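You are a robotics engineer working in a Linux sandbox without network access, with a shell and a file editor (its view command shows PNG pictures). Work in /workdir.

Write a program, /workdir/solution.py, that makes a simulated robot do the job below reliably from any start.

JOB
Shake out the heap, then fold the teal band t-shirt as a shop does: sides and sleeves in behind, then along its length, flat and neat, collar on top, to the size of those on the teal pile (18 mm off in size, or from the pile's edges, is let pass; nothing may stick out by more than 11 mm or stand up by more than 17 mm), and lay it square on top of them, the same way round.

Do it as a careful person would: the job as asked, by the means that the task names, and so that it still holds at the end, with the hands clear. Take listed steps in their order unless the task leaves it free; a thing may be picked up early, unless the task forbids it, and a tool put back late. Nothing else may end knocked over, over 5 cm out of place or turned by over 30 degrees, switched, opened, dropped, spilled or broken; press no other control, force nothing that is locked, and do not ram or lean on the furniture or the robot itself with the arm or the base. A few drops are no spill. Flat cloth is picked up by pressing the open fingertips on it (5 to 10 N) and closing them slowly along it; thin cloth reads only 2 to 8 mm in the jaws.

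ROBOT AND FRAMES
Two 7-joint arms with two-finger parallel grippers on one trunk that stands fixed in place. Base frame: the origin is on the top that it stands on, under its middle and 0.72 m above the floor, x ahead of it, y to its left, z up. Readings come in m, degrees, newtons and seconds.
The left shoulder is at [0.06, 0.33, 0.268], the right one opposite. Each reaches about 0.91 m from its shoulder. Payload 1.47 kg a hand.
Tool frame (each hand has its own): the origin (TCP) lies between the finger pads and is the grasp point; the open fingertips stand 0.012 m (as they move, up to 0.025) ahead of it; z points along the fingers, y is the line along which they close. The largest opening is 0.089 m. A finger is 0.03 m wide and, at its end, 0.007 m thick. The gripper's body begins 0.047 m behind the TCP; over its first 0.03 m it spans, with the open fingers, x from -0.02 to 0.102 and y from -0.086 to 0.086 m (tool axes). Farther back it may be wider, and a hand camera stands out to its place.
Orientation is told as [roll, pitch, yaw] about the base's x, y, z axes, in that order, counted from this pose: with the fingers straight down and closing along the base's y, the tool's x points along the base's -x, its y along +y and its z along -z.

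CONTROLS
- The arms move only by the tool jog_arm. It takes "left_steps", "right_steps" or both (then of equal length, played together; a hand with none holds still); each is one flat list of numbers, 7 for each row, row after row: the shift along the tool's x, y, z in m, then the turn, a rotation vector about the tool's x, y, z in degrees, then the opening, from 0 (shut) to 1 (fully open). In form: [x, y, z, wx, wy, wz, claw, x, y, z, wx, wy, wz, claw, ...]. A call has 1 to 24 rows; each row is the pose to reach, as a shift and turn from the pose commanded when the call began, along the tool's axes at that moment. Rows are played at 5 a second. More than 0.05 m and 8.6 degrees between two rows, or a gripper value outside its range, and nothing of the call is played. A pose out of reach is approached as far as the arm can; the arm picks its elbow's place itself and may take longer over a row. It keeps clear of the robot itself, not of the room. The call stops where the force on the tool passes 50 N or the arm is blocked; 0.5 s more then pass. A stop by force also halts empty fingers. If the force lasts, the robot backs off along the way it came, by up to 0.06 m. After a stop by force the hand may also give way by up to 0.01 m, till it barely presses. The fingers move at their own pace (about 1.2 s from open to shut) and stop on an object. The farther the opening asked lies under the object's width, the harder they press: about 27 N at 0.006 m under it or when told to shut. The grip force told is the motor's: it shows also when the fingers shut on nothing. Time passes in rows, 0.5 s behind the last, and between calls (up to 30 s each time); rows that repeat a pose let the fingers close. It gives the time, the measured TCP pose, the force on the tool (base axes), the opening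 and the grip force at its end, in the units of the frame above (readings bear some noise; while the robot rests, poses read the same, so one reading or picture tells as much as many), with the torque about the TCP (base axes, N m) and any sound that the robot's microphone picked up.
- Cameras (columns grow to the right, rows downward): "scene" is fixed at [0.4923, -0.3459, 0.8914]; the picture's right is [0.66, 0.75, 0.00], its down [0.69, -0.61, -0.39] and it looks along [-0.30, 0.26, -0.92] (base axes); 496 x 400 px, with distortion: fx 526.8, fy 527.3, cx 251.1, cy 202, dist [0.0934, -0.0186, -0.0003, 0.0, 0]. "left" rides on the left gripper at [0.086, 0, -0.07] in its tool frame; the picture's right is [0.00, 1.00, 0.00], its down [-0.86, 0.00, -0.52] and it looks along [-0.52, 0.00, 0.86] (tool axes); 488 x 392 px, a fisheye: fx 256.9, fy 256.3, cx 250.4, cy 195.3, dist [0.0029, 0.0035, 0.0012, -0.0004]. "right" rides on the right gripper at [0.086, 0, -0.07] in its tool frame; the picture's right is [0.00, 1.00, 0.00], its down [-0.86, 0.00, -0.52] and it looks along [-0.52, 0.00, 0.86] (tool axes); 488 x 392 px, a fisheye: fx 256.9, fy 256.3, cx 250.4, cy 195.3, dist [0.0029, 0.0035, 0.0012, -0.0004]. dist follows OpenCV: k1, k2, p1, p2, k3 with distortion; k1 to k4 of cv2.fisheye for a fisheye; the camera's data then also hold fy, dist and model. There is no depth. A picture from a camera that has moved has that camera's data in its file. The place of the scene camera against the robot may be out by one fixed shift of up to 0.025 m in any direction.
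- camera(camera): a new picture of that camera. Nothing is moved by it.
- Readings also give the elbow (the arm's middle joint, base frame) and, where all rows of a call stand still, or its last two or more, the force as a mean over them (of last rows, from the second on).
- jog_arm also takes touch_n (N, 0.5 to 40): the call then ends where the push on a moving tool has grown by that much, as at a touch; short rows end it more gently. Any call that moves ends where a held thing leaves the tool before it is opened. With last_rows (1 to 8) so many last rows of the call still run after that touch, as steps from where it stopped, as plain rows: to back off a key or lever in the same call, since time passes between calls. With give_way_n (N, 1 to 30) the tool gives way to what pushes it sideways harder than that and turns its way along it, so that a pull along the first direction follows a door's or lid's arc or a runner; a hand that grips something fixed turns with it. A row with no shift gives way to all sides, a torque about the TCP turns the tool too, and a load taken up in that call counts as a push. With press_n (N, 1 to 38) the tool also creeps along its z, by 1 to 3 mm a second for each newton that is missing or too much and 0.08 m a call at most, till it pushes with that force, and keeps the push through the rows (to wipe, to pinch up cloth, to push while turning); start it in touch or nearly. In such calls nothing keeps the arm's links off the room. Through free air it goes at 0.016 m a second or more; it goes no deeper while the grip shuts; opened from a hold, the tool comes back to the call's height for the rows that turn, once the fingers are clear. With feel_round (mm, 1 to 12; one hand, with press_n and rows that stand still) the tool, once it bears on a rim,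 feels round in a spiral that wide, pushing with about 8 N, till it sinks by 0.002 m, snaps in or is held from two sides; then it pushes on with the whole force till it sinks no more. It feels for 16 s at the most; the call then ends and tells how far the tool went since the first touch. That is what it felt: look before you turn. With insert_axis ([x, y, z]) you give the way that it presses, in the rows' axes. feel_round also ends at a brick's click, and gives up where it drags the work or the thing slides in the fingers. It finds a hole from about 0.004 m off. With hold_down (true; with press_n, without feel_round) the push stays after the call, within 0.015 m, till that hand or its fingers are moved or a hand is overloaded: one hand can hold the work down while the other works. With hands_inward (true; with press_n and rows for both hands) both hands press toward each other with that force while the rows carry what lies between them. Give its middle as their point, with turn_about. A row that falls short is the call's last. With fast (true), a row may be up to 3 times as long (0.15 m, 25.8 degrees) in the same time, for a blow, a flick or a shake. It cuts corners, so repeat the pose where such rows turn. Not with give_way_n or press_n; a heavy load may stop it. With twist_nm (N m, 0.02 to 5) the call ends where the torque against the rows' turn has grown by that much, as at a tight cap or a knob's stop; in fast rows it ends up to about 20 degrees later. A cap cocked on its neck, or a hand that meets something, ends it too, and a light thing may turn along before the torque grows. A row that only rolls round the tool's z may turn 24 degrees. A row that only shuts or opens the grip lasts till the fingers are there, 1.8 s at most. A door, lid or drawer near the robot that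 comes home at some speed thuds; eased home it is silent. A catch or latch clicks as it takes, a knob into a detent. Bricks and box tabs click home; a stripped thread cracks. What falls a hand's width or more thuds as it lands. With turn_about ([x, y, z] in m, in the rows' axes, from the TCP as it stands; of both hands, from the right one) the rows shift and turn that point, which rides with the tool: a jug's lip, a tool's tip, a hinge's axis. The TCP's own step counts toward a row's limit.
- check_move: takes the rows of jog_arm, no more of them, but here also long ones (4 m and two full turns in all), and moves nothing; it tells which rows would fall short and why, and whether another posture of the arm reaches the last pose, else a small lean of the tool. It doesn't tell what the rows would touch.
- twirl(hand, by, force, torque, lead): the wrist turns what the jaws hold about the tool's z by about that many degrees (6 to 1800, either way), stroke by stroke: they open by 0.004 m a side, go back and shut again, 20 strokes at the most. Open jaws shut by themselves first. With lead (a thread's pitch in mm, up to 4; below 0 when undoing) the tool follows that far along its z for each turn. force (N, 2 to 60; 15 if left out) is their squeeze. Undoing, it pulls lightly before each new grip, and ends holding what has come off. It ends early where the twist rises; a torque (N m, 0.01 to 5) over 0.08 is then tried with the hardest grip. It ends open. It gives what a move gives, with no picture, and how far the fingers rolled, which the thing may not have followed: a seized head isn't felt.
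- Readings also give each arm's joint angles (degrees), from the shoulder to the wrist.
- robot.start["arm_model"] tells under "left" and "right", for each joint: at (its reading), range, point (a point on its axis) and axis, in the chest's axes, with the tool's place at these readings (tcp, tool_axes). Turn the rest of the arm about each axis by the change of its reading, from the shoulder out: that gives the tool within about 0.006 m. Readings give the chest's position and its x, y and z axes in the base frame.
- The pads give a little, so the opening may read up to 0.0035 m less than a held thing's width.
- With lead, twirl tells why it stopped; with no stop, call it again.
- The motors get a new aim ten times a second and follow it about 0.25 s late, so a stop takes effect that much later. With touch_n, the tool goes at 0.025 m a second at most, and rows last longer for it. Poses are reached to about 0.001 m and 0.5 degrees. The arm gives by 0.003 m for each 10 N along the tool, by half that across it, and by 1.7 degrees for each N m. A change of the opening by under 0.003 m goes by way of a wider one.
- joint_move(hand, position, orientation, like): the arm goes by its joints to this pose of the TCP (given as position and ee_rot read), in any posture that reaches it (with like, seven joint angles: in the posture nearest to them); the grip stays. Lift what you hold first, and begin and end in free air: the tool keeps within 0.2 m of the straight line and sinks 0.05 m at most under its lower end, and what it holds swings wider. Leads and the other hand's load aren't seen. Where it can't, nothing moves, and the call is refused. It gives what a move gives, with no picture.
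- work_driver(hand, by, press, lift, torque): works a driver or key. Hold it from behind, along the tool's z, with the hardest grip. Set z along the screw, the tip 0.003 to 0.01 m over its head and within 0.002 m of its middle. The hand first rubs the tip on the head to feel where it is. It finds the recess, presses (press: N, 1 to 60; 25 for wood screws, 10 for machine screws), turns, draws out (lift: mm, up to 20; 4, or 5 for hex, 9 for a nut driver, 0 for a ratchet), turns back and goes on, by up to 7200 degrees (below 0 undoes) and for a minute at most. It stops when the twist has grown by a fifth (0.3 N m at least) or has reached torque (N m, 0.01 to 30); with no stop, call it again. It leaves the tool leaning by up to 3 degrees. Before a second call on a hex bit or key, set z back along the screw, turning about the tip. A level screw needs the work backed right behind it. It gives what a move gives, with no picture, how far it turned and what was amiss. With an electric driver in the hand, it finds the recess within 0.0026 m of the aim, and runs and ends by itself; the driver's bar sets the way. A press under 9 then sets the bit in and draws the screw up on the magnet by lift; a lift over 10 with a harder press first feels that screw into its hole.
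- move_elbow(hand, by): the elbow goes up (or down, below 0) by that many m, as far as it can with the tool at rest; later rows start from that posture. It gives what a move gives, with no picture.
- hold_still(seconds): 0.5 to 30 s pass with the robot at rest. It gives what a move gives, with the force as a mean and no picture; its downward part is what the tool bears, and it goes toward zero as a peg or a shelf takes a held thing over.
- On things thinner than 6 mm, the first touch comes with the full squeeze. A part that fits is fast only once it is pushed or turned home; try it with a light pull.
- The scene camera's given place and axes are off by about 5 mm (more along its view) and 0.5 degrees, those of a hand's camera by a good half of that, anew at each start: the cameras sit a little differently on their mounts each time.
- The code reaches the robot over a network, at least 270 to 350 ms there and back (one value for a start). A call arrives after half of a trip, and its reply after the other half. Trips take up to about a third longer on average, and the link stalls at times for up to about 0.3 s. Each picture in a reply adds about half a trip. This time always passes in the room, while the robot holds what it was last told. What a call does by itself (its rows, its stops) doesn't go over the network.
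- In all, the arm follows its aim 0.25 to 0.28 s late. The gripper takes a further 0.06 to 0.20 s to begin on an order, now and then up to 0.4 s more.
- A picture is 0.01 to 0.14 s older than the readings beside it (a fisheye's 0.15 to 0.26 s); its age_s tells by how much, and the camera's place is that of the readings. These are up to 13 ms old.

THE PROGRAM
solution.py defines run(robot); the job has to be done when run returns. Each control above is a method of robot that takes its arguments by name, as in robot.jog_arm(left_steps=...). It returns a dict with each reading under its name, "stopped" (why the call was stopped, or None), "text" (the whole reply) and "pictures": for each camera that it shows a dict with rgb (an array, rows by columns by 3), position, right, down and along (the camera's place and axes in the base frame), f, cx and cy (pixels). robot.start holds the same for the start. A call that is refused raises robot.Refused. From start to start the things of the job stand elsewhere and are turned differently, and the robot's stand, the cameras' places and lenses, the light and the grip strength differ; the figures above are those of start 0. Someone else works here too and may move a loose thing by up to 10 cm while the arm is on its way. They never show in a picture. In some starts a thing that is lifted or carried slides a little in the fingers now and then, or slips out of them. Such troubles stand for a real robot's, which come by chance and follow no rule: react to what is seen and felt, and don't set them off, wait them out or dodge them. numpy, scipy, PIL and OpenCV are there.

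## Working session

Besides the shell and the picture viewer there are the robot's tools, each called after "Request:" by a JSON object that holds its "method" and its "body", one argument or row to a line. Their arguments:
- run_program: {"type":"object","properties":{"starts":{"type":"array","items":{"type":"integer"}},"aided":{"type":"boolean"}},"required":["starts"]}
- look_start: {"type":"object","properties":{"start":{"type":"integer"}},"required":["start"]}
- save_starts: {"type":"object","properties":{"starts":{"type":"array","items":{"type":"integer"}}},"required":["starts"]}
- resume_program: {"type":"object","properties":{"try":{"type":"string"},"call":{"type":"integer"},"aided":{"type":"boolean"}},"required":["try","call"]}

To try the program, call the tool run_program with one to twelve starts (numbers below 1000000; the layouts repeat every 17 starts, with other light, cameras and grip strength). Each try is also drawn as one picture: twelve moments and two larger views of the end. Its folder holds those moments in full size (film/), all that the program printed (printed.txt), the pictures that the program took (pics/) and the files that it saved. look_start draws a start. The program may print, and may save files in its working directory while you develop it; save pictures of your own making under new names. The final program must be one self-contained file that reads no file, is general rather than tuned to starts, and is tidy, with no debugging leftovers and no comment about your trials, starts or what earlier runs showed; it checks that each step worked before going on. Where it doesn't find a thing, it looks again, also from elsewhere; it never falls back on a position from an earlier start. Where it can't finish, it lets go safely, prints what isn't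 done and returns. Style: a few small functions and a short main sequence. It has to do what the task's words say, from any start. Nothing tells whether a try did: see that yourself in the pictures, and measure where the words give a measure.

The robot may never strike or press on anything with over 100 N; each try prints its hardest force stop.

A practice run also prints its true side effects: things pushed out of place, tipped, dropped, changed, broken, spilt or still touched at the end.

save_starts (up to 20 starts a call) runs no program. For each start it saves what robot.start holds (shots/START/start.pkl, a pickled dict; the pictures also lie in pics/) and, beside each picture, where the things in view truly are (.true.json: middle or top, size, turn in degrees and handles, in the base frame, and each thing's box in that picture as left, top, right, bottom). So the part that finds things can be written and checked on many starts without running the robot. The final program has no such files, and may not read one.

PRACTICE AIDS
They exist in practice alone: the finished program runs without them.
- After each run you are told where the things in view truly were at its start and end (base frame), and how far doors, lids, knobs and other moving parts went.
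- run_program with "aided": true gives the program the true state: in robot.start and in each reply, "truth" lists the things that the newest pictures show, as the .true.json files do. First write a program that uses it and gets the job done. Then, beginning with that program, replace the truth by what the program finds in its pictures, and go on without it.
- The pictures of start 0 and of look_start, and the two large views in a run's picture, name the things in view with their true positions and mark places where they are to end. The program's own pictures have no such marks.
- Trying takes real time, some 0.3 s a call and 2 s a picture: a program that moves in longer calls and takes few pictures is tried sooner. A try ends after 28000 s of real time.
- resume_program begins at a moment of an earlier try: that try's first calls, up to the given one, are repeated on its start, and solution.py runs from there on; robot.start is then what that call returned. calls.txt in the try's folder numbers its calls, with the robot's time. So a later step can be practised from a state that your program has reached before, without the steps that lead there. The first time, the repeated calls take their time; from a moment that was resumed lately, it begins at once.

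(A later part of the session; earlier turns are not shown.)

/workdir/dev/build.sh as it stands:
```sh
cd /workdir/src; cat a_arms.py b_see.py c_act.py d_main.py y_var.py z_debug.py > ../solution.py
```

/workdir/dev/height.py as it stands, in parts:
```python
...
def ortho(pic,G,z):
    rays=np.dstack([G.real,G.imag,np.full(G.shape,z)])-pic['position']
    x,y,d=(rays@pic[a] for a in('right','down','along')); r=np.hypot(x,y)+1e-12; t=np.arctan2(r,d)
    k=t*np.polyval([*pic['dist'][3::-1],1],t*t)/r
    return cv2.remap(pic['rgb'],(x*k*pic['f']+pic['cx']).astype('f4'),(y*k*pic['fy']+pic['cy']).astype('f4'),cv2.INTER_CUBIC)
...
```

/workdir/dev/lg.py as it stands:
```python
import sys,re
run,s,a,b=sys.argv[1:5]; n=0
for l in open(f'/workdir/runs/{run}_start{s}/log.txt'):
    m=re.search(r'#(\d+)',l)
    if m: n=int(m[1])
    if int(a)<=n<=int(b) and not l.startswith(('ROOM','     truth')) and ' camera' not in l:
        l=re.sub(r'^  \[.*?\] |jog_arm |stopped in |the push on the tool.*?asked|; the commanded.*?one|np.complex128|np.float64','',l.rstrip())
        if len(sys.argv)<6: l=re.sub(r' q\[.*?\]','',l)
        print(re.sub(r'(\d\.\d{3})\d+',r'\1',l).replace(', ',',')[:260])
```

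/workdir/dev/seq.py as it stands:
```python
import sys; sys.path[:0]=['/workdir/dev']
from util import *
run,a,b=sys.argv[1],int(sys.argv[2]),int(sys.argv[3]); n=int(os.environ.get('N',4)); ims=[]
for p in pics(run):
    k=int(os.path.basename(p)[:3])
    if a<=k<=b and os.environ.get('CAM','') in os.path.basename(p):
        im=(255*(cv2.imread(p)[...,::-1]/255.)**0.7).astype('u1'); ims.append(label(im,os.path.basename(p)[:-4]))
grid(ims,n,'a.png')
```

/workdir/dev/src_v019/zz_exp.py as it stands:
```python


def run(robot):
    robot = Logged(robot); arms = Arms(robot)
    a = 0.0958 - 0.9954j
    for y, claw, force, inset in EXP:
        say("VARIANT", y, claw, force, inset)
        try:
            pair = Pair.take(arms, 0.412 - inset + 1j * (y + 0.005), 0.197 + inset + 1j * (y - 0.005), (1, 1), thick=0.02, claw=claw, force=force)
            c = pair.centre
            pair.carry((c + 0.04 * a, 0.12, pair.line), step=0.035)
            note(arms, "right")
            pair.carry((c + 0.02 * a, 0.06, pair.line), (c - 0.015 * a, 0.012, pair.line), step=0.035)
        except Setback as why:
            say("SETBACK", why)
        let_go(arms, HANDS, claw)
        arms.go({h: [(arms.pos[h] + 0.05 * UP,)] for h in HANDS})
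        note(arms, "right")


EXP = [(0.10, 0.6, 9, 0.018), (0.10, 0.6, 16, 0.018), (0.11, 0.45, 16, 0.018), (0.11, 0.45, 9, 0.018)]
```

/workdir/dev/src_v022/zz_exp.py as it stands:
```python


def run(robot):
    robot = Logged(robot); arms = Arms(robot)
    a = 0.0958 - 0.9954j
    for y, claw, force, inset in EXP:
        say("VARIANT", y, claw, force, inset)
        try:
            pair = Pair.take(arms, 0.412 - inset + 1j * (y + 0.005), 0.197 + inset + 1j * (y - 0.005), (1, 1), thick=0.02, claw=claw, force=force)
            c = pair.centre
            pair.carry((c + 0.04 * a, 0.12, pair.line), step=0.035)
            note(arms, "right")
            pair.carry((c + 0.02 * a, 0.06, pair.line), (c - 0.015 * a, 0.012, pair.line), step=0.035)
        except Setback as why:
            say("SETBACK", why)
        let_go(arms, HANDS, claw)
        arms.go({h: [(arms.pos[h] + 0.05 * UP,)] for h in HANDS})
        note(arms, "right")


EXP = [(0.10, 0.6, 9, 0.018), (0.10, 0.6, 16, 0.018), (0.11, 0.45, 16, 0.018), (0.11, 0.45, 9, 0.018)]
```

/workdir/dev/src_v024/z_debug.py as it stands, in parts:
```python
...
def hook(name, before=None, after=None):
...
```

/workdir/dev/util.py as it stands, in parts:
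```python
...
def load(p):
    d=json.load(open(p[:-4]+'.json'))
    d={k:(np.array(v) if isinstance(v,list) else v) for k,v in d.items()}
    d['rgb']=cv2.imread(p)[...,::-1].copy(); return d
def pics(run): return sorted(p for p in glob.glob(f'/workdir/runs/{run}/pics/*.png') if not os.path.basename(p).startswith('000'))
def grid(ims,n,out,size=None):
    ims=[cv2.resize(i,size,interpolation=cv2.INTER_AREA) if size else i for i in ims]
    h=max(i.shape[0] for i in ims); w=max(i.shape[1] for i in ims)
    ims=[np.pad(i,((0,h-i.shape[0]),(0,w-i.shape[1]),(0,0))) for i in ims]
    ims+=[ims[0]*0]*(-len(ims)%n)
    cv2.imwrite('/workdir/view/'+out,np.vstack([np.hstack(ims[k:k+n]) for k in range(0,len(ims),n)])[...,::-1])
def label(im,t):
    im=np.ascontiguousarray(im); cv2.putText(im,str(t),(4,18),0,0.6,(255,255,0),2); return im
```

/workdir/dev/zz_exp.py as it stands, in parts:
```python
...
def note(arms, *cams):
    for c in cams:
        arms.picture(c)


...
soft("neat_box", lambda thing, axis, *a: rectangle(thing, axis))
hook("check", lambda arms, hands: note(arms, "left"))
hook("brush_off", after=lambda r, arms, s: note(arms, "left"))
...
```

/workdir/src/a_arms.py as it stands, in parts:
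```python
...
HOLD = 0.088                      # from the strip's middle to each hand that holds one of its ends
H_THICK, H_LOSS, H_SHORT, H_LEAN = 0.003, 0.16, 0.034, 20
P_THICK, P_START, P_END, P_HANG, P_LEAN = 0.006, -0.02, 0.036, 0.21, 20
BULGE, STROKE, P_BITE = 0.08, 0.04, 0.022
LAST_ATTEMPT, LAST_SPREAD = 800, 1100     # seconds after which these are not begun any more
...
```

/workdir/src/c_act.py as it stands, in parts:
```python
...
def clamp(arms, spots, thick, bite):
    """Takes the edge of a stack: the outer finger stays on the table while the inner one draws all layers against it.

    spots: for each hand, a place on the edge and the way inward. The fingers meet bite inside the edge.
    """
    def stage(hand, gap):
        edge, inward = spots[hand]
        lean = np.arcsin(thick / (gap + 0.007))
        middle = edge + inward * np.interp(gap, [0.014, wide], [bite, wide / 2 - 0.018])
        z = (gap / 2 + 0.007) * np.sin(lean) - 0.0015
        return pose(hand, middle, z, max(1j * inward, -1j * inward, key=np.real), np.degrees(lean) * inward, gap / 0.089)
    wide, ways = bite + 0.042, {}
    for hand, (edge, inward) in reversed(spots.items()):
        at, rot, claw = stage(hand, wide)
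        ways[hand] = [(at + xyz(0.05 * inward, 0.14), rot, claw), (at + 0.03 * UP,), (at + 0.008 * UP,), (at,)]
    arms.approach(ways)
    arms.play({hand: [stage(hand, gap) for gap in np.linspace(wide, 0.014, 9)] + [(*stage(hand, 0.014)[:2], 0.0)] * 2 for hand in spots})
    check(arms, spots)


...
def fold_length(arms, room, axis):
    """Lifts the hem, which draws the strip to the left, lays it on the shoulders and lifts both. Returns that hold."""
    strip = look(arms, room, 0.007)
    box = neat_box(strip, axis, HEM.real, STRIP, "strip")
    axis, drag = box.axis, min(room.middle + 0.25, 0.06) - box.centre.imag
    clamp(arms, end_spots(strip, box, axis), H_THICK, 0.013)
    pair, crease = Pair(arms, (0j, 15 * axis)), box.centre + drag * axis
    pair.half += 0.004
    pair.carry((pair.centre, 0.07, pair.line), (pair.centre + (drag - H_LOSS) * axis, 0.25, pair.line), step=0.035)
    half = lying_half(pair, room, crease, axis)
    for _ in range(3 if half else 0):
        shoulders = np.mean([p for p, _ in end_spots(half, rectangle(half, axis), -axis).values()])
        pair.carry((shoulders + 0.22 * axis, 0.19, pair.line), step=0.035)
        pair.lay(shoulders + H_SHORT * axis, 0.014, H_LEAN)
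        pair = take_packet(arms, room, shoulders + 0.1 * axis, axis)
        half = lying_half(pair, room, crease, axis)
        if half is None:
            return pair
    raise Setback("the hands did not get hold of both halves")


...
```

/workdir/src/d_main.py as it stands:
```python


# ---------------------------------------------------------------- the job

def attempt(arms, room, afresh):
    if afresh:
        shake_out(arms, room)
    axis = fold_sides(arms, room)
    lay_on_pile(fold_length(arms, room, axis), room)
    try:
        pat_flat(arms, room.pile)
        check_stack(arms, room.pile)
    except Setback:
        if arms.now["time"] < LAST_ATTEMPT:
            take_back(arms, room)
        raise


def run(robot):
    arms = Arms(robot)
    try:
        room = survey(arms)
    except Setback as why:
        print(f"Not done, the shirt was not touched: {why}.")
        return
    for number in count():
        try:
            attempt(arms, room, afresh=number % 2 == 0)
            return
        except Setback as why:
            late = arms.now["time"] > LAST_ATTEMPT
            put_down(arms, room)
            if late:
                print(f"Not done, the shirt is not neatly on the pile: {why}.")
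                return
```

View /workdir/view/a.png

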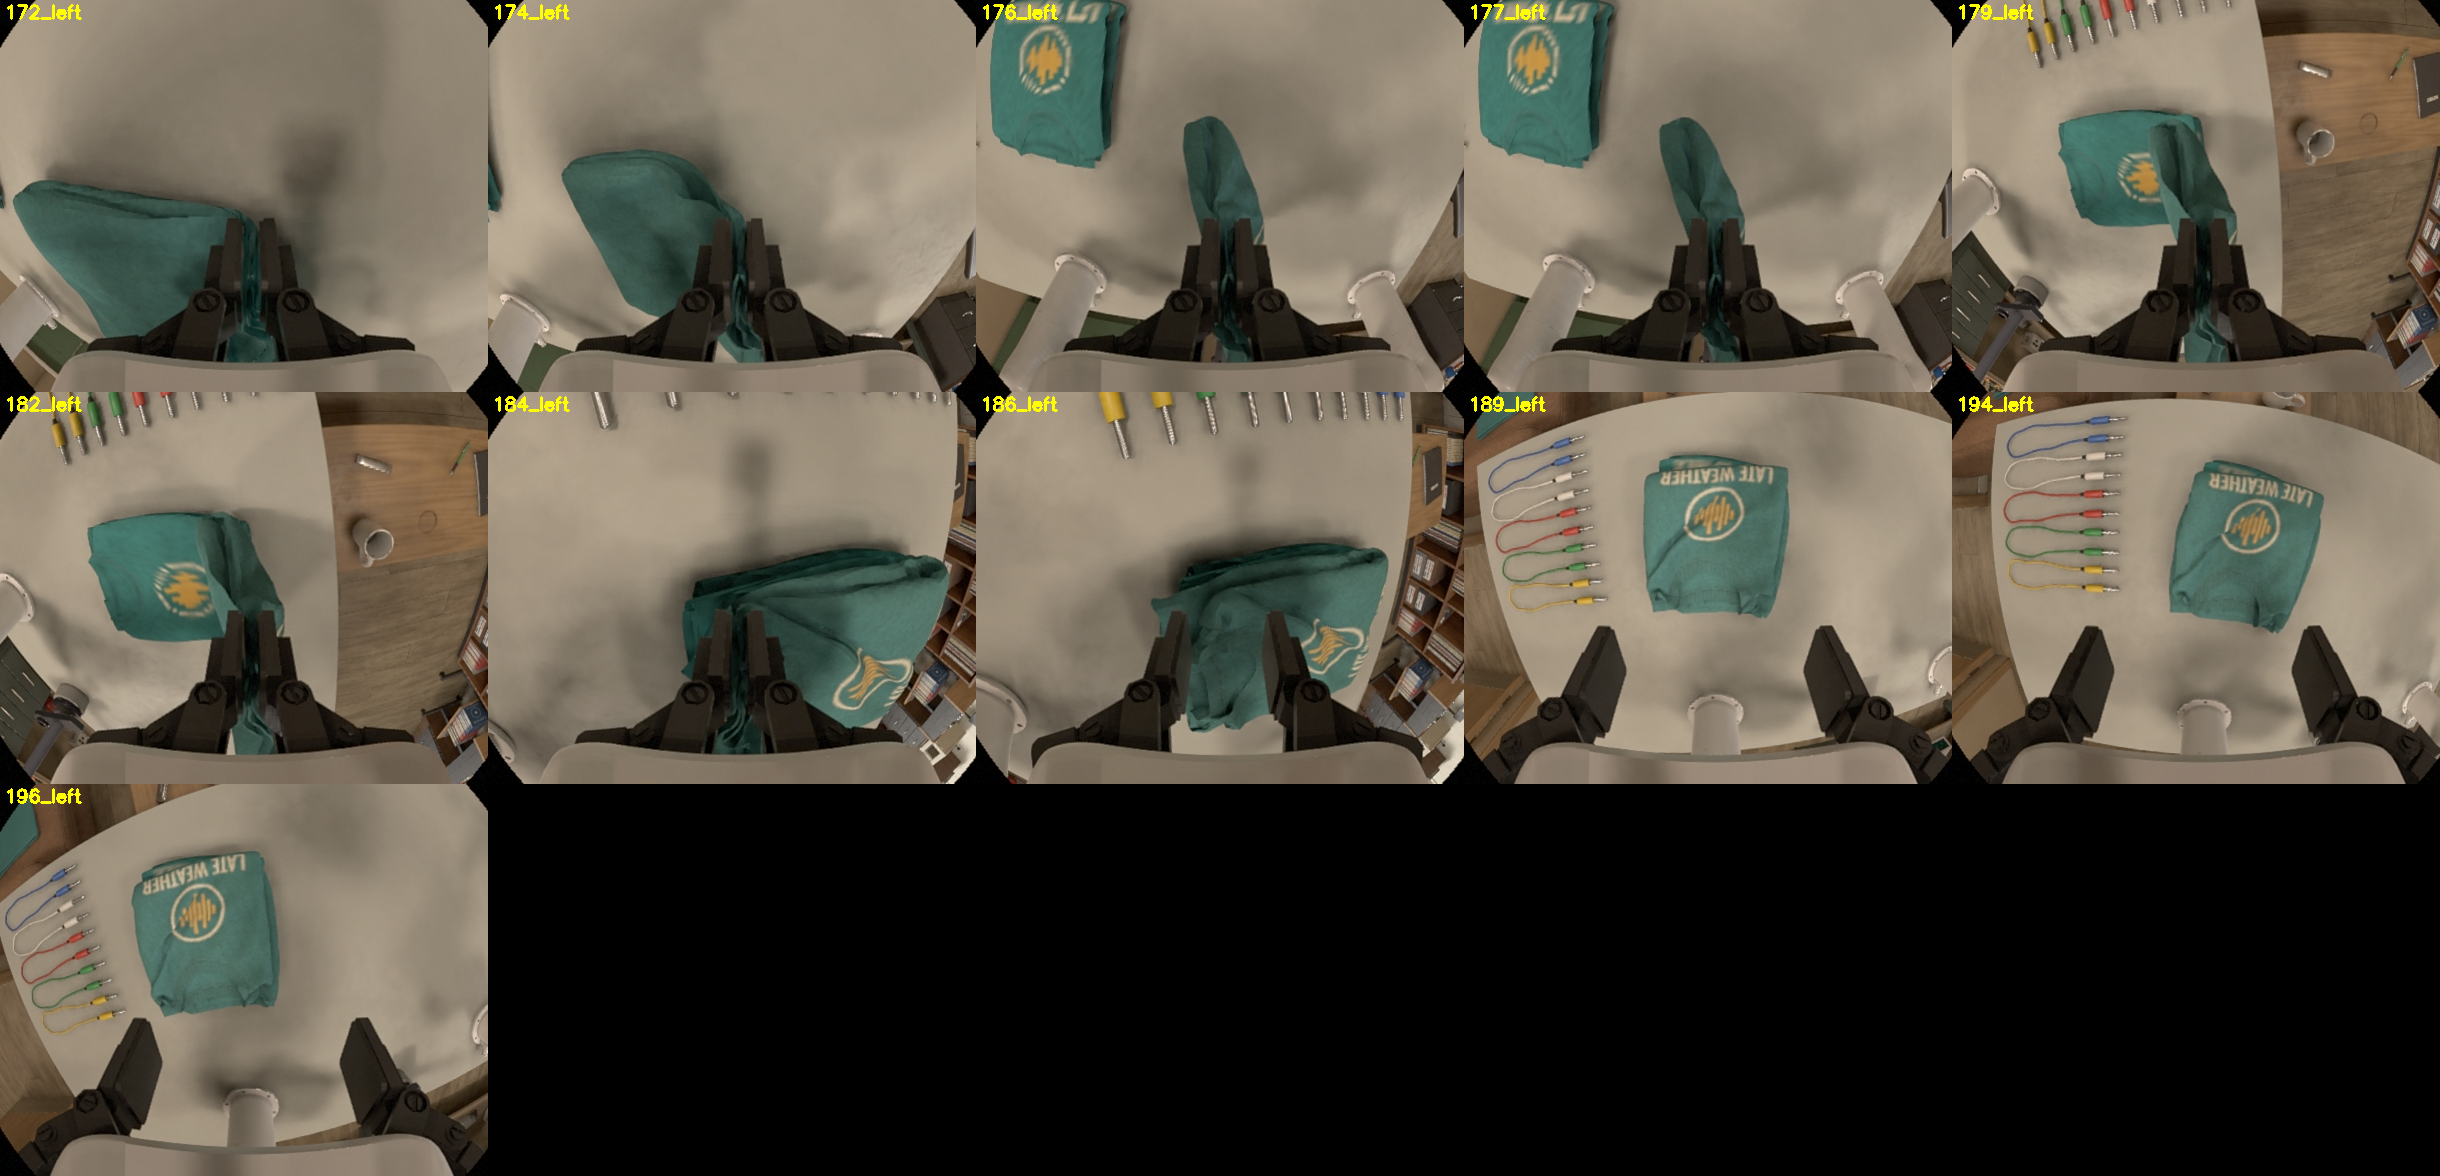

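```bash
cd /workdir; export OMP_NUM_THREADS=1 OPENBLAS_NUM_THREADS=1; sed -n 1,60p dev/util.py; grep -n "def ortho" -A14 dev/height.py dev/util.py | head -40
cat > dev/orth.py <<'E'
"""orth.py RUN_startK cx cy z k1 k2 ...: top views round a point, 1 mm a pixel, grid each 5 cm."""
import sys; sys.path[:0]=['/workdir/dev','/workdir']
from height import *
run=sys.argv[1]; c=complex(float(sys.argv[2]),float(sys.argv[3])); z=float(sys.argv[4]); ims=[]; R=int(os.environ.get('R',200))
for k in sys.argv[5:]:
    p=[p for p in pics(run) if int(os.path.basename(p)[:3])==int(k)][0]
    G=c+0.001*(R+R*1j-(np.arange(2*R)[:,None]+1j*np.arange(2*R)))
    im=ortho(load(p),G,z).astype(float); im=np.ascontiguousarray((255*np.clip(im/np.percentile(im,98),0,1)**.85).astype('u1'))
    for a in range(0,2*R,50):
        for b in range(0,2*R,50): cv2.circle(im,(a,b),1,(255,0,0),-1)
    ims.append(label(im,os.path.basename(p)[:-4]))
grid(ims,min(len(ims),int(os.environ.get('N',4))),'a.png')
E
python dev/orth.py 030_start58 0.3 -0.05 0.008 164 172 174 176
```

```text
import json,glob,os,sys,cv2,numpy as np
def load(p):
    d=json.load(open(p[:-4]+'.json'))
    d={k:(np.array(v) if isinstance(v,list) else v) for k,v in d.items()}
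    d['rgb']=cv2.imread(p)[...,::-1].copy(); return d
def pics(run): return sorted(p for p in glob.glob(f'/workdir/runs/{run}/pics/*.png') if not os.path.basename(p).startswith('000'))
def grid(ims,n,out,size=None):
    ims=[cv2.resize(i,size,interpolation=cv2.INTER_AREA) if size else i for i in ims]
    h=max(i.shape[0] for i in ims); w=max(i.shape[1] for i in ims)
    ims=[np.pad(i,((0,h-i.shape[0]),(0,w-i.shape[1]),(0,0))) for i in ims]
    ims+=[ims[0]*0]*(-len(ims)%n)
    cv2.imwrite('/workdir/view/'+out,np.vstack([np.hstack(ims[k:k+n]) for k in range(0,len(ims),n)])[...,::-1])
def label(im,t):
    im=np.ascontiguousarray(im); cv2.putText(im,str(t),(4,18),0,0.6,(255,255,0),2); return im
dev/height.py:4:def ortho(pic,G,z):
dev/height.py-5-    rays=np.dstack([G.real,G.imag,np.full(G.shape,z)])-pic['position']
dev/height.py-6-    x,y,d=(rays@pic[a] for a in('right','down','along')); r=np.hypot(x,y)+1e-12; t=np.arctan2(r,d)
dev/height.py-7-    k=t*np.polyval([*pic['dist'][3::-1],1],t*t)/r
dev/height.py-8-    return cv2.remap(pic['rgb'],(x*k*pic['f']+pic['cx']).astype('f4'),(y*k*pic['fy']+pic['cy']).astype('f4'),cv2.INTER_CUBIC)
dev/height.py-9-def sweep(a,b,z0,c=None):
dev/height.py-10-    if c is None:
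dev/height.py-11-        p=(a['position']+b['position'])/2; c=complex(p[0],p[1]); c-=0.03*(c-.06-.33j*np.sign(c.imag))/abs(c-.06-.33j*np.sign(c.imag))
dev/height.py-12-    G=c+0.17+0.17j-0.001*(np.arange(340)[:,None]+1j*np.arange(340))
dev/height.py-13-    zs=np.arange(z0-0.01,z0+0.056,0.001); cost=[]; ims=[]
dev/height.py-14-    for z in zs:
dev/height.py-15-        o=[ortho(p,G,z) for p in(a,b)]; ims.append(o[0])
dev/height.py-16-        u,v=[np.log(i.astype('f4').sum(2)+10) for i in o]
dev/height.py-17-        u,v=[cv2.GaussianBlur(i,(0,0),1.0)-cv2.GaussianBlur(i,(0,0),5) for i in(u,v)]
dev/height.py-18-        B=lambda i:cv2.GaussianBlur(i,(0,0),4)
```

View /workdir/view/a.png

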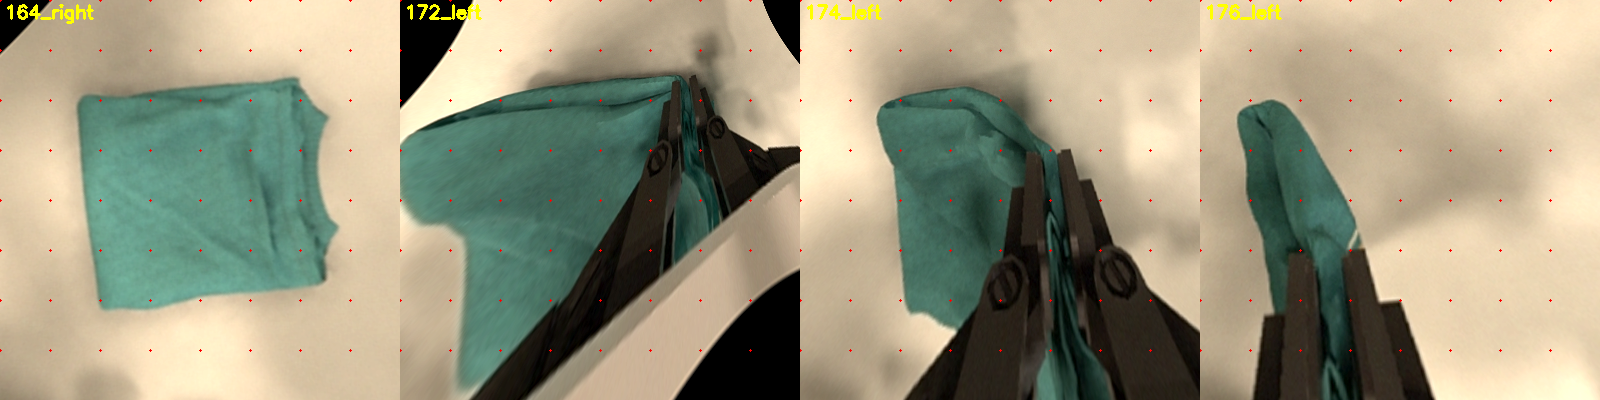

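```bash
cd /workdir; export OMP_NUM_THREADS=1 OPENBLAS_NUM_THREADS=1; python - <<'E'
import sys; sys.path.insert(0,'/workdir/dev'); from sub import sub
sub('src/c_act.py',[('''    """Takes the edge of a stack: the outer finger stays on the table while the inner one draws all layers against it.

    spots: for each hand, a place on the edge and the way inward. The fingers meet bite inside the edge.
''','''    """Takes the edge of a stack: the inner finger stays on it while the outer one sweeps all layers up from the table.

    spots: for each hand, a place on the edge and the way inward. The inner finger stands bite inside the edge.
'''),
("middle = edge + inward * np.interp(gap, [0.014, wide], [bite, wide / 2 - 0.018])","middle = edge + inward * (bite - gap / 2)"),
("wide, ways = bite + 0.042, {}","wide, ways = bite + 0.02, {}"),
("np.linspace(wide, 0.014, 9)","np.linspace(wide, 0.012, 9)"),("stage(hand, 0.014)[:2]","stage(hand, 0.012)[:2]"),
("H_THICK, 0.013)","H_THICK, H_BITE)")])
sub('src/a_arms.py',[("0.006, -0.02, 0.036, 0.21, 20","0.005, -0.045, 0.054, 0.175, 20"),("BULGE, STROKE, P_BITE = 0.08, 0.04, 0.022","BULGE, STROKE, P_BITE, H_BITE = 0.1, 0.04, 0.034, 0.025"),("0.003, 0.16, 0.034, 20","0.003, 0.16, 0.03, 20")])
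sub('dev/zz_exp.py',[('hook("check", lambda arms, hands: note(arms, "left"))','hook("check", lambda arms, hands: note(arms, "left", "right"))')])
E
sh dev/build.sh; for s in 58 14 15 16; do python dev/dry.py $s | tail -8; done
```

```text
  !! IK call 76 row 4 left [ 0.48  -0.178  0.082] 0.004 0.7 [56. 74. -8. 23. -4. 99. 53.]
  !! IK call 76 row 5 left [ 0.49  -0.178  0.097] 0.009 1.4 [ 57.  73. -12.  23.  -1.  99.  51.]
PACKET beyond 0.0000 fill 0.990 call 78 t 167
  !! arms close call 83 row 5 0.044 [0.46 0.03 0.26] [0.29 0.03 0.26]
PAT call 88 t 191
STACK beyond 0.0003 fill 1.010 call 93 t 212
DONE call 93 t 212
time 211.65000000000003
  !! IK call 76 row 4 left [ 0.48  -0.177  0.082] 0.004 0.7 [56. 74. -8. 23. -5. 99. 53.]
  !! IK call 76 row 5 left [ 0.49  -0.177  0.097] 0.008 1.4 [ 56.  73. -12.  23.  -1.  99.  51.]
PACKET beyond 0.0000 fill 0.990 call 78 t 167
  !! arms close call 83 row 5 0.044 [0.46 0.03 0.26] [0.29 0.03 0.26]
PAT call 88 t 193
STACK beyond 0.0003 fill 1.009 call 93 t 213
DONE call 93 t 213
time 213.25000000000006
  !! IK call 76 row 4 left [ 0.481 -0.177  0.082] 0.004 0.7 [56. 74. -8. 23. -4. 99. 53.]
  !! IK call 76 row 5 left [ 0.491 -0.177  0.097] 0.008 1.4 [ 56.  73. -12.  23.  -1.  99.  51.]
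PACKET beyond 0.0000 fill 0.990 call 78 t 167
  !! arms close call 83 row 5 0.044 [0.46 0.03 0.26] [0.29 0.03 0.26]
PAT call 89 t 195
STACK beyond 0.0003 fill 1.012 call 94 t 215
DONE call 94 t 215
time 215.10000000000005
FOLD call 63 t 135
STRIP beyond 0.0044 fill 1.002 call 69 t 147
  !! arms close call 71 row 8 0.045 [0.42 0.01 0.02] [0.24 0.01 0.02]
PACKET beyond 0.0000 fill 0.990 call 78 t 166
PAT call 88 t 190
STACK beyond 0.0003 fill 1.011 call 93 t 211
DONE call 93 t 211
time 210.65
```

```bash
cd /workdir; sh dev/build.sh; cat dev/zz_exp.py >> solution.py; python -c "import ast;ast.parse(open('solution.py').read())"
```

```text
(no output)
```

Request:
{"method": "resume_program", "body": {
  "try": "023_start58",
  "call": 102,
  "aided": true
}}

```text
start 58: the program ran to its end; ended at 436 s after 67 calls; force stops 0; side effects: none; picture: runs/031_start58/film.png
truly, at the start (base frame, m): teal band t-shirt middle [0.576, -0.214, 0.035], its own corners (two of the hem, then the upper outer ends) [[0.497, -0.199, 0.002], [0.575, -0.191, 0.001], [0.579, -0.314, 0.001], [0.526, -0.134, 0.003]], the middle of its top edge [0.661, -0.279, 0.002], 17% lying open; folded teal t-shirt middle [0.455, 0.291, 0.031], turned 80.0 degrees; folded teal t-shirt middle [0.457, 0.294, 0.01], turned 78.0 degrees
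truly, at the end (base frame, m): teal band t-shirt middle [0.496, 0.282, 0.051], its own corners (two of the hem, then the upper outer ends) [[0.378, 0.259, 0.051], [0.421, 0.385, 0.052], [0.472, 0.245, 0.047], [0.497, 0.328, 0.061]], the middle of its top edge [0.384, 0.31, 0.049], 27% lying open; folded teal t-shirt middle [0.454, 0.291, 0.031], turned 80.0 degrees; folded teal t-shirt middle [0.457, 0.294, 0.01], turned 78.0 degrees
```

```bash
cd /workdir; export OMP_NUM_THREADS=1 OPENBLAS_NUM_THREADS=1; python dev/lg.py 031 58 5 99 | cut -c1-150; H=1 python dev/top.py 031; cp view/a.png view/b.png; N=6 python dev/seq.py 031_start58 145 299
```

```text
STRIP {'centre': (0.326-0.111j),'axis': (-0.139+0.990j),'length': 0.479,'width': 0.198} beyond 0.006 fill 0.987 False [197,200,198,197,197,195,191]
  spots [(0.378+0.138j),(0.203+0.118j)]
t=324.8 #6 joint_move    R [0.210,0.067,0.164] F[0.0,0.3,0.8] w88.8
t=327.5 #7 joint_move    L [0.386,0.087,0.164] F[0.6,0.0,0.0] w89.0
t=329.6 #8 6   L [0.378,0.138,0.025] F[-0.1,-0.4,3.0] w44.7 R [0.203,0.118,0.026] F[0.2,0.0,4.8] w44.6
t=337.9 #9 11   L [0.382,0.123,0.027] F[-1.0,-0.5,6.4] w3.1 R [0.206,0.104,0.027] F[0.0,-0.5,5.0] w3.9
t=342.5 #12 10   L [0.383,0.131,0.274] F[0.0,0.1,-0.7] w3.1 R [0.201,0.103,0.273] F[0.6,-0.4,-0.5] w3.9
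t=345.9 #15 3   L [0.397,0.040,0.259] F[0.2,0.1,1.0] w3.1 R [0.216,0.011,0.258] F[-0.3,0.0,-0.4] w3.9
  spots [(0.423-0.170j),(0.247-0.188j)]
t=349.6 #19 2   L [0.396,0.050,0.215] F[-0.5,0.6,-1.0] w3.1 R [0.216,0.021,0.213] F[0.9,-0.1,0.5] w3.9
t=354.8 #22 12   L [0.423,-0.147,0.037] F[-0.6,0.6,0.7] w3.1 R [0.243,-0.166,0.036] F[-0.1,0.5,1.2] w3.9
t=358.5 #25 6   L [0.443,-0.184,0.089] F[0.1,-0.9,-1.0] w35.1 R [0.228,-0.209,0.095] F[-0.1,-0.5,0.2] w35.8 left hand out of reach,approached as far a
t=361.1 #27 5   L [0.440,-0.175,0.293] F[0.0,-1.0,-0.5] w35.1 R [0.225,-0.201,0.292] F[-0.1,1.3,0.2] w35.8
t=363.8 #28 joint_move    L [0.295,0.330,0.423] F[0.3,-0.2,0.1] w35.1
t=365.8 #29 joint_move    R [0.295,-0.105,0.353] F[0.4,-0.5,0.5] w35.8
t=367.4 #30 1   L [0.295,0.33,0.425] F[0.7,0.3,-0.7] w89.0 R [0.295,-0.105,0.353] F[0.5,-0.7,-0.4] w88.7
PACKET {'centre': (0.323-0.074j),'axis': (-0.104+0.994j),'length': 0.250,'width': 0.205} beyond 0.000 fill 0.977 False [195,205,206,206,207,206,205]
t=369.5 #32 3   L [0.420,0.292,0.424] F[0.3,0.4,-0.6] w89.0
  pile {'centre': (0.461+0.291j),'axis': (0.987-0.156j),'length': 0.239,'width': 0.21,'print': (0.013-0.004j)}
  spots [(0.422-0.174j),(0.246-0.186j)]
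t=371.8 #34 joint_move    R [0.241,-0.130,0.164] F[-0.4,-0.2,0.7] w88.7
t=374.8 #35 joint_move    L [0.417,-0.119,0.166] F[0.0,-0.3,0.2] w89.0
t=377.2 #36 6   L [0.422,-0.168,0.028] F[0.6,1.0,6.7] w54.1 R [0.248,-0.180,0.029] F[-1.8,0.2,6.1] w53.7
t=380.8 #37 11   L [0.419,-0.155,0.031] F[-0.3,-2.7,8.8] w5.5 R [0.248,-0.163,0.031] F[-1.7,-2.3,12.1] w7.3
t=384.4 #40 5   L [0.412,-0.107,0.123] F[-0.3,0.6,0.1] w4.7 R [0.238,-0.119,0.124] F[-0.1,-0.3,-1.2] w5.4
t=387.6 #43 6   L [0.392,0.034,0.258] F[-0.4,0.4,-0.8] w4.7 R [0.219,0.022,0.259] F[-0.6,0.5,0.2] w5.4
t=394.6 #47 18   L [0.636,0.351,0.320] F[1.0,0.1,0.7] w4.5 R [0.605,0.171,0.318] F[0.8,0.3,-0.1] w5.1
t=398.1 #50 4   L [0.635,0.351,0.240] F[0.0,0.0,-1.2] w4.5 R [0.605,0.173,0.239] F[-0.4,0.6,-0.5] w5.1
t=402.5 #53 12   L [0.401,0.389,0.079] F[0.9,-1.6,2.2] w4.9 R [0.376,0.215,0.080] F[1.2,-0.1,2.0] w5.6
t=406.2 #56 6   L [0.363,0.415,0.138] F[-0.8,-0.7,-0.8] w35.3 R [0.332,0.202,0.138] F[-0.1,0.1,-0.2] w35.5
t=410.0 #58 8   L [0.371,0.415,0.294] F[-0.4,0.8,0.2] w35.3 R [0.361,-0.108,0.294] F[1.1,0.0,-0.6] w35.5
t=413.1 #59 11   L [0.423,0.295,0.343] F[0.6,-0.6,1.0] w88.3
PAT
t=419.3 #61 24   L [0.560,0.345,0.120] F[0.9,-0.4,-0.6] w40.6
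t=425.7 #62 24   L [0.484,0.218,0.121] F[0.2,0.2,-0.4] w40.6
t=430.6 #63 16   L [0.366,0.237,0.120] F[0.5,-0.1,-0.5] w40.6
t=433.1 #64 8   L [0.434,0.356,0.343] F[0.0,0.3,0.2] w88.2
t=435.4 #66 4   L [0.414,0.229,0.343] F[0.7,-0.2,1.0] w88.2
STACK {'centre': (0.481+0.284j),'axis': (0.979-0.199j),'length': 0.234,'width': 0.209} beyond 0.000 fill 0.972 (0.015+0.000j) [195,207,209,210,210,208
SETBACK the shirt does not lie square on the pile
```

View /workdir/view/b.png

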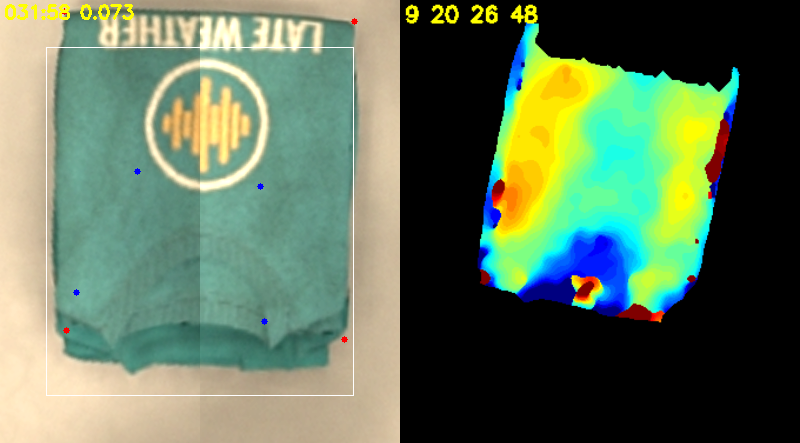

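View /workdir/view/a.png

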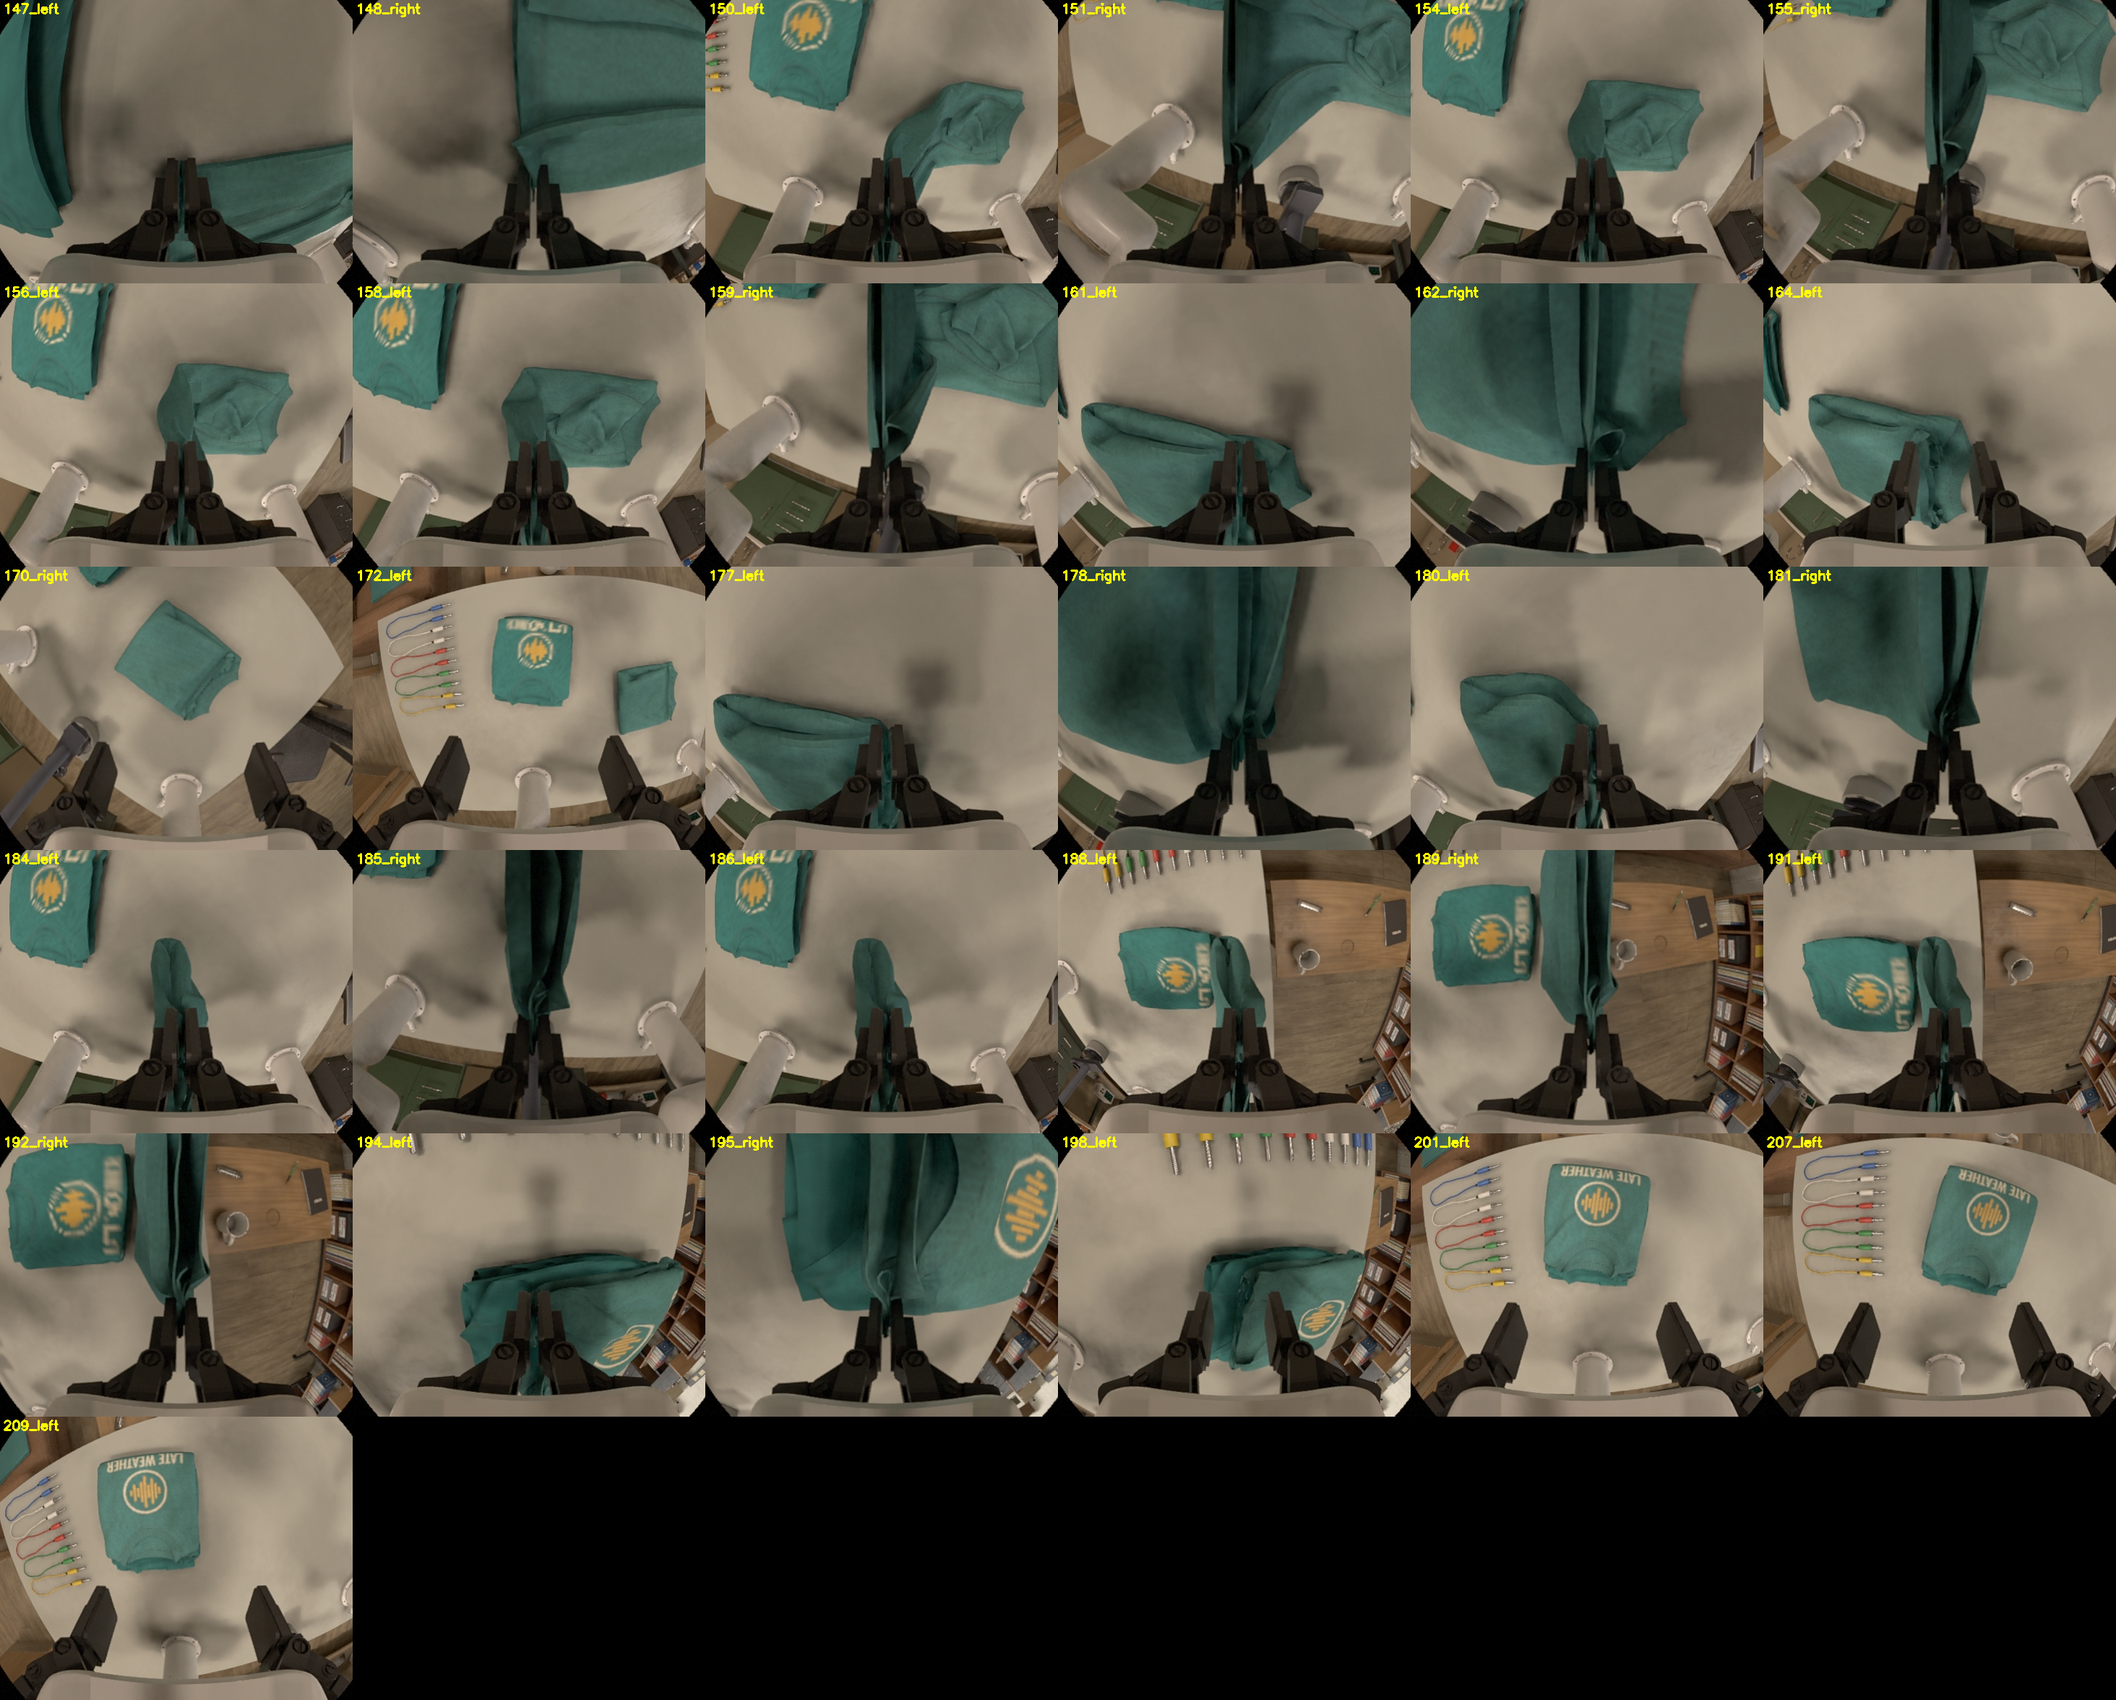

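```bash
cd /workdir; export OMP_NUM_THREADS=1 OPENBLAS_NUM_THREADS=1; cat > /tmp/ar.py <<'E'
import sys; sys.path[:0]=['/workdir/dev','/workdir']
from util import *
ns={}; exec(''.join(open(f'/workdir/src/{f}.py').read() for f in ('a_arms','b_see','c_act')),ns)
from types import SimpleNamespace as S
room=S(far=.69,right=-.43)
for run,k in (('029',177),('030',177),('031',186),('031',156),('028',177),('027',177)):
    ps=[p for p in pics(run+'_start58') if int(os.path.basename(p)[:3])==k]
    if not ps: continue
    c=ns['find_shirt'](S(picture=lambda h:load(ps[0])),room,'left',0.007)
    print(run,k,c and c.area, c and np.ptp(c.edge.imag))
E
python /tmp/ar.py; cat dev/fake.py | head -120
```

```text
029 177 0.020852 0.12955848193568392
030 177 0.0242 0.1367236798538836
031 186 0.016555999999999998 0.13187733144267955
031 156 0.049611999999999996 0.27355784191233323
028 177 0.024659999999999998 0.406196028299723
027 177 0.020988 0.13186977741116074
"""A kinematic stand-in for the robot, to catch programming errors before a real try."""
import sys,pickle,numpy as np
sys.path.insert(0,'/workdir/dev')
from scipy.spatial.transform import Rotation as Rot
import kin
D=Rot.from_matrix(np.diag([-1.,1,-1]))
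class Refused(Exception): pass
class Fake:
    Refused=Refused
    def __init__(s,start,pic_fn=None,ik=True):
        s.start=pickle.load(open(f'/workdir/shots/{start}/start.pkl','rb')); s.r=dict(s.start); s.pic_fn=pic_fn; s.ik=ik; s.n=0; s.worst={}
        s.p={h:np.array(s.r[h+'_position']) for h in('left','right')}; s.R={h:Rot.from_euler('xyz',s.r[h+'_ee_rot'],degrees=True)*D for h in s.p}
        s.q={h:np.array(s.r[h+'_joint angles']) for h in s.p}; s.c={h:1 for h in s.p}
    def out(s,**k):
        for h in s.p:
            s.r[h+'_position']=s.p[h].round(4).tolist(); s.r[h+'_ee_rot']=(s.R[h]*D.inv()).as_euler('xyz',degrees=True).tolist()
            s.r[h+'_joint angles']=s.q[h].tolist(); s.r[h+'_grip_width']=max(0.0035,s.c[h]*0.089); s.r[h+'_grasp_force']=27 if s.c[h]==0 else 0
        return dict(s.r,**{'pictures':{},**k})
    def jog_arm(s,left_steps=None,right_steps=None,fast=False,**o):
        s.n+=1; rows={h:np.reshape(v,(-1,7)) for h,v in (('left',left_steps),('right',right_steps)) if v is not None}
        assert len({len(v) for v in rows.values()})==1
        n=len(next(iter(rows.values()))); assert 1<=n<=24
        p0=dict(s.p);R0=dict(s.R);k=3 if fast else 1
        for i in range(n):
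            for h,v in rows.items():
                p=p0[h]+R0[h].apply(v[i,:3]);R=R0[h]*Rot.from_rotvec(v[i,3:6],degrees=True)
                assert np.linalg.norm(p-s.p[h])<=0.05*k and np.degrees((R*s.R[h].inv()).magnitude())<=8.6*k and 0<=v[i,6]<=1,(h,i)
                s.p[h],s.R[h],s.c[h]=p,R,v[i,6]
                if s.ik and (i%2==0 or i==n-1):
                    s.q[h],e,er=kin.ik(h,p,R,s.q[h])
                    if e>0.004 or er>2: print('  !! IK call',s.n,'row',i,h,p.round(3),round(e,3),round(er,1),s.q[h].round())
            if s.ik and (i%2==0 or i==n-1):
                d=gap(s.q)
                if d<0.045 and d<s.worst.get(s.n,1)-0.01: s.worst[s.n]=d; print('  !! arms close call',s.n,'row',i,round(d,3),s.p['left'].round(2),s.p['right'].round(2))
        s.r['time']+=0.85+0.2*n
        return s.out()
    def joint_move(s,hand,position,orientation,like=None):
        s.p[hand]=np.array(position);s.R[hand]=Rot.from_euler('xyz',orientation,degrees=True)*D
        s.q[hand],e,er=kin.ik(hand,s.p[hand],s.R[hand],np.array(like,float))
        if e>0.004: print('  !! IK swing',hand,e)
        return s.out()
    def hold_still(s,seconds): return s.out()
    def camera(s,camera):
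        pic=dict(s.start['pictures'][camera])
        if camera!='scene':
            R=s.R[camera]; pic.update(position=s.p[camera]+R.apply([.086,0,-.07]),right=R.apply([0,1,0]),down=R.apply([-.8557,0,-.5175]),along=R.apply([-.5175,0,.8557]))
            if s.pic_fn: pic['rgb']=s.pic_fn(pic)
        return s.out(pictures={camera:pic},truth=[{'name':'band','own_corners':[[.31,-.25,0],[.53,-.25,0],[.53,.01,0],[.31,.01,0]],'neck':0,'lies_open':0.9,'top_z':0}])
def balls(h,q):
    p,R,pts,_=kin.fk(h,q)
    seg=lambda a,b,r,n:[(*(a+(b-a)*t),r) for t in np.linspace(0,1,n)]
    return np.array(seg(pts[0]*[1,1,0],pts[0],.06,4)+seg(pts[0],pts[3],.06,5)+seg(pts[3],pts[5],.055,6)+seg(pts[5],pts[6],.05,2)+seg(pts[6],p-R[:,2]*.06,.05,3)+[(*p,.025)])
def gap(q):
    a,b=balls('left',q['left']),balls('right',q['right'])
    return (np.linalg.norm(a[:,None,:3]-b[None,:,:3],axis=2)-a[:,None,3]-b[None,:,3]).min()
def painter(fn):
    def paint(pic):
        v,u=np.mgrid[:392,:488]; x=(u-pic['cx'])/pic['f']; y=(v-pic['cy'])/pic['fy']; t=np.hypot(x,y)+1e-9
        d=(np.sin(t)/t*x)[...,None]*pic['right']+(np.sin(t)/t*y)[...,None]*pic['down']+np.cos(t)[...,None]*pic['along']
        k=-pic['position'][2]/np.minimum(d[...,2],-1e-3); return fn(pic['position'][:2]+d[...,:2]*k[...,None])
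    return paint
```

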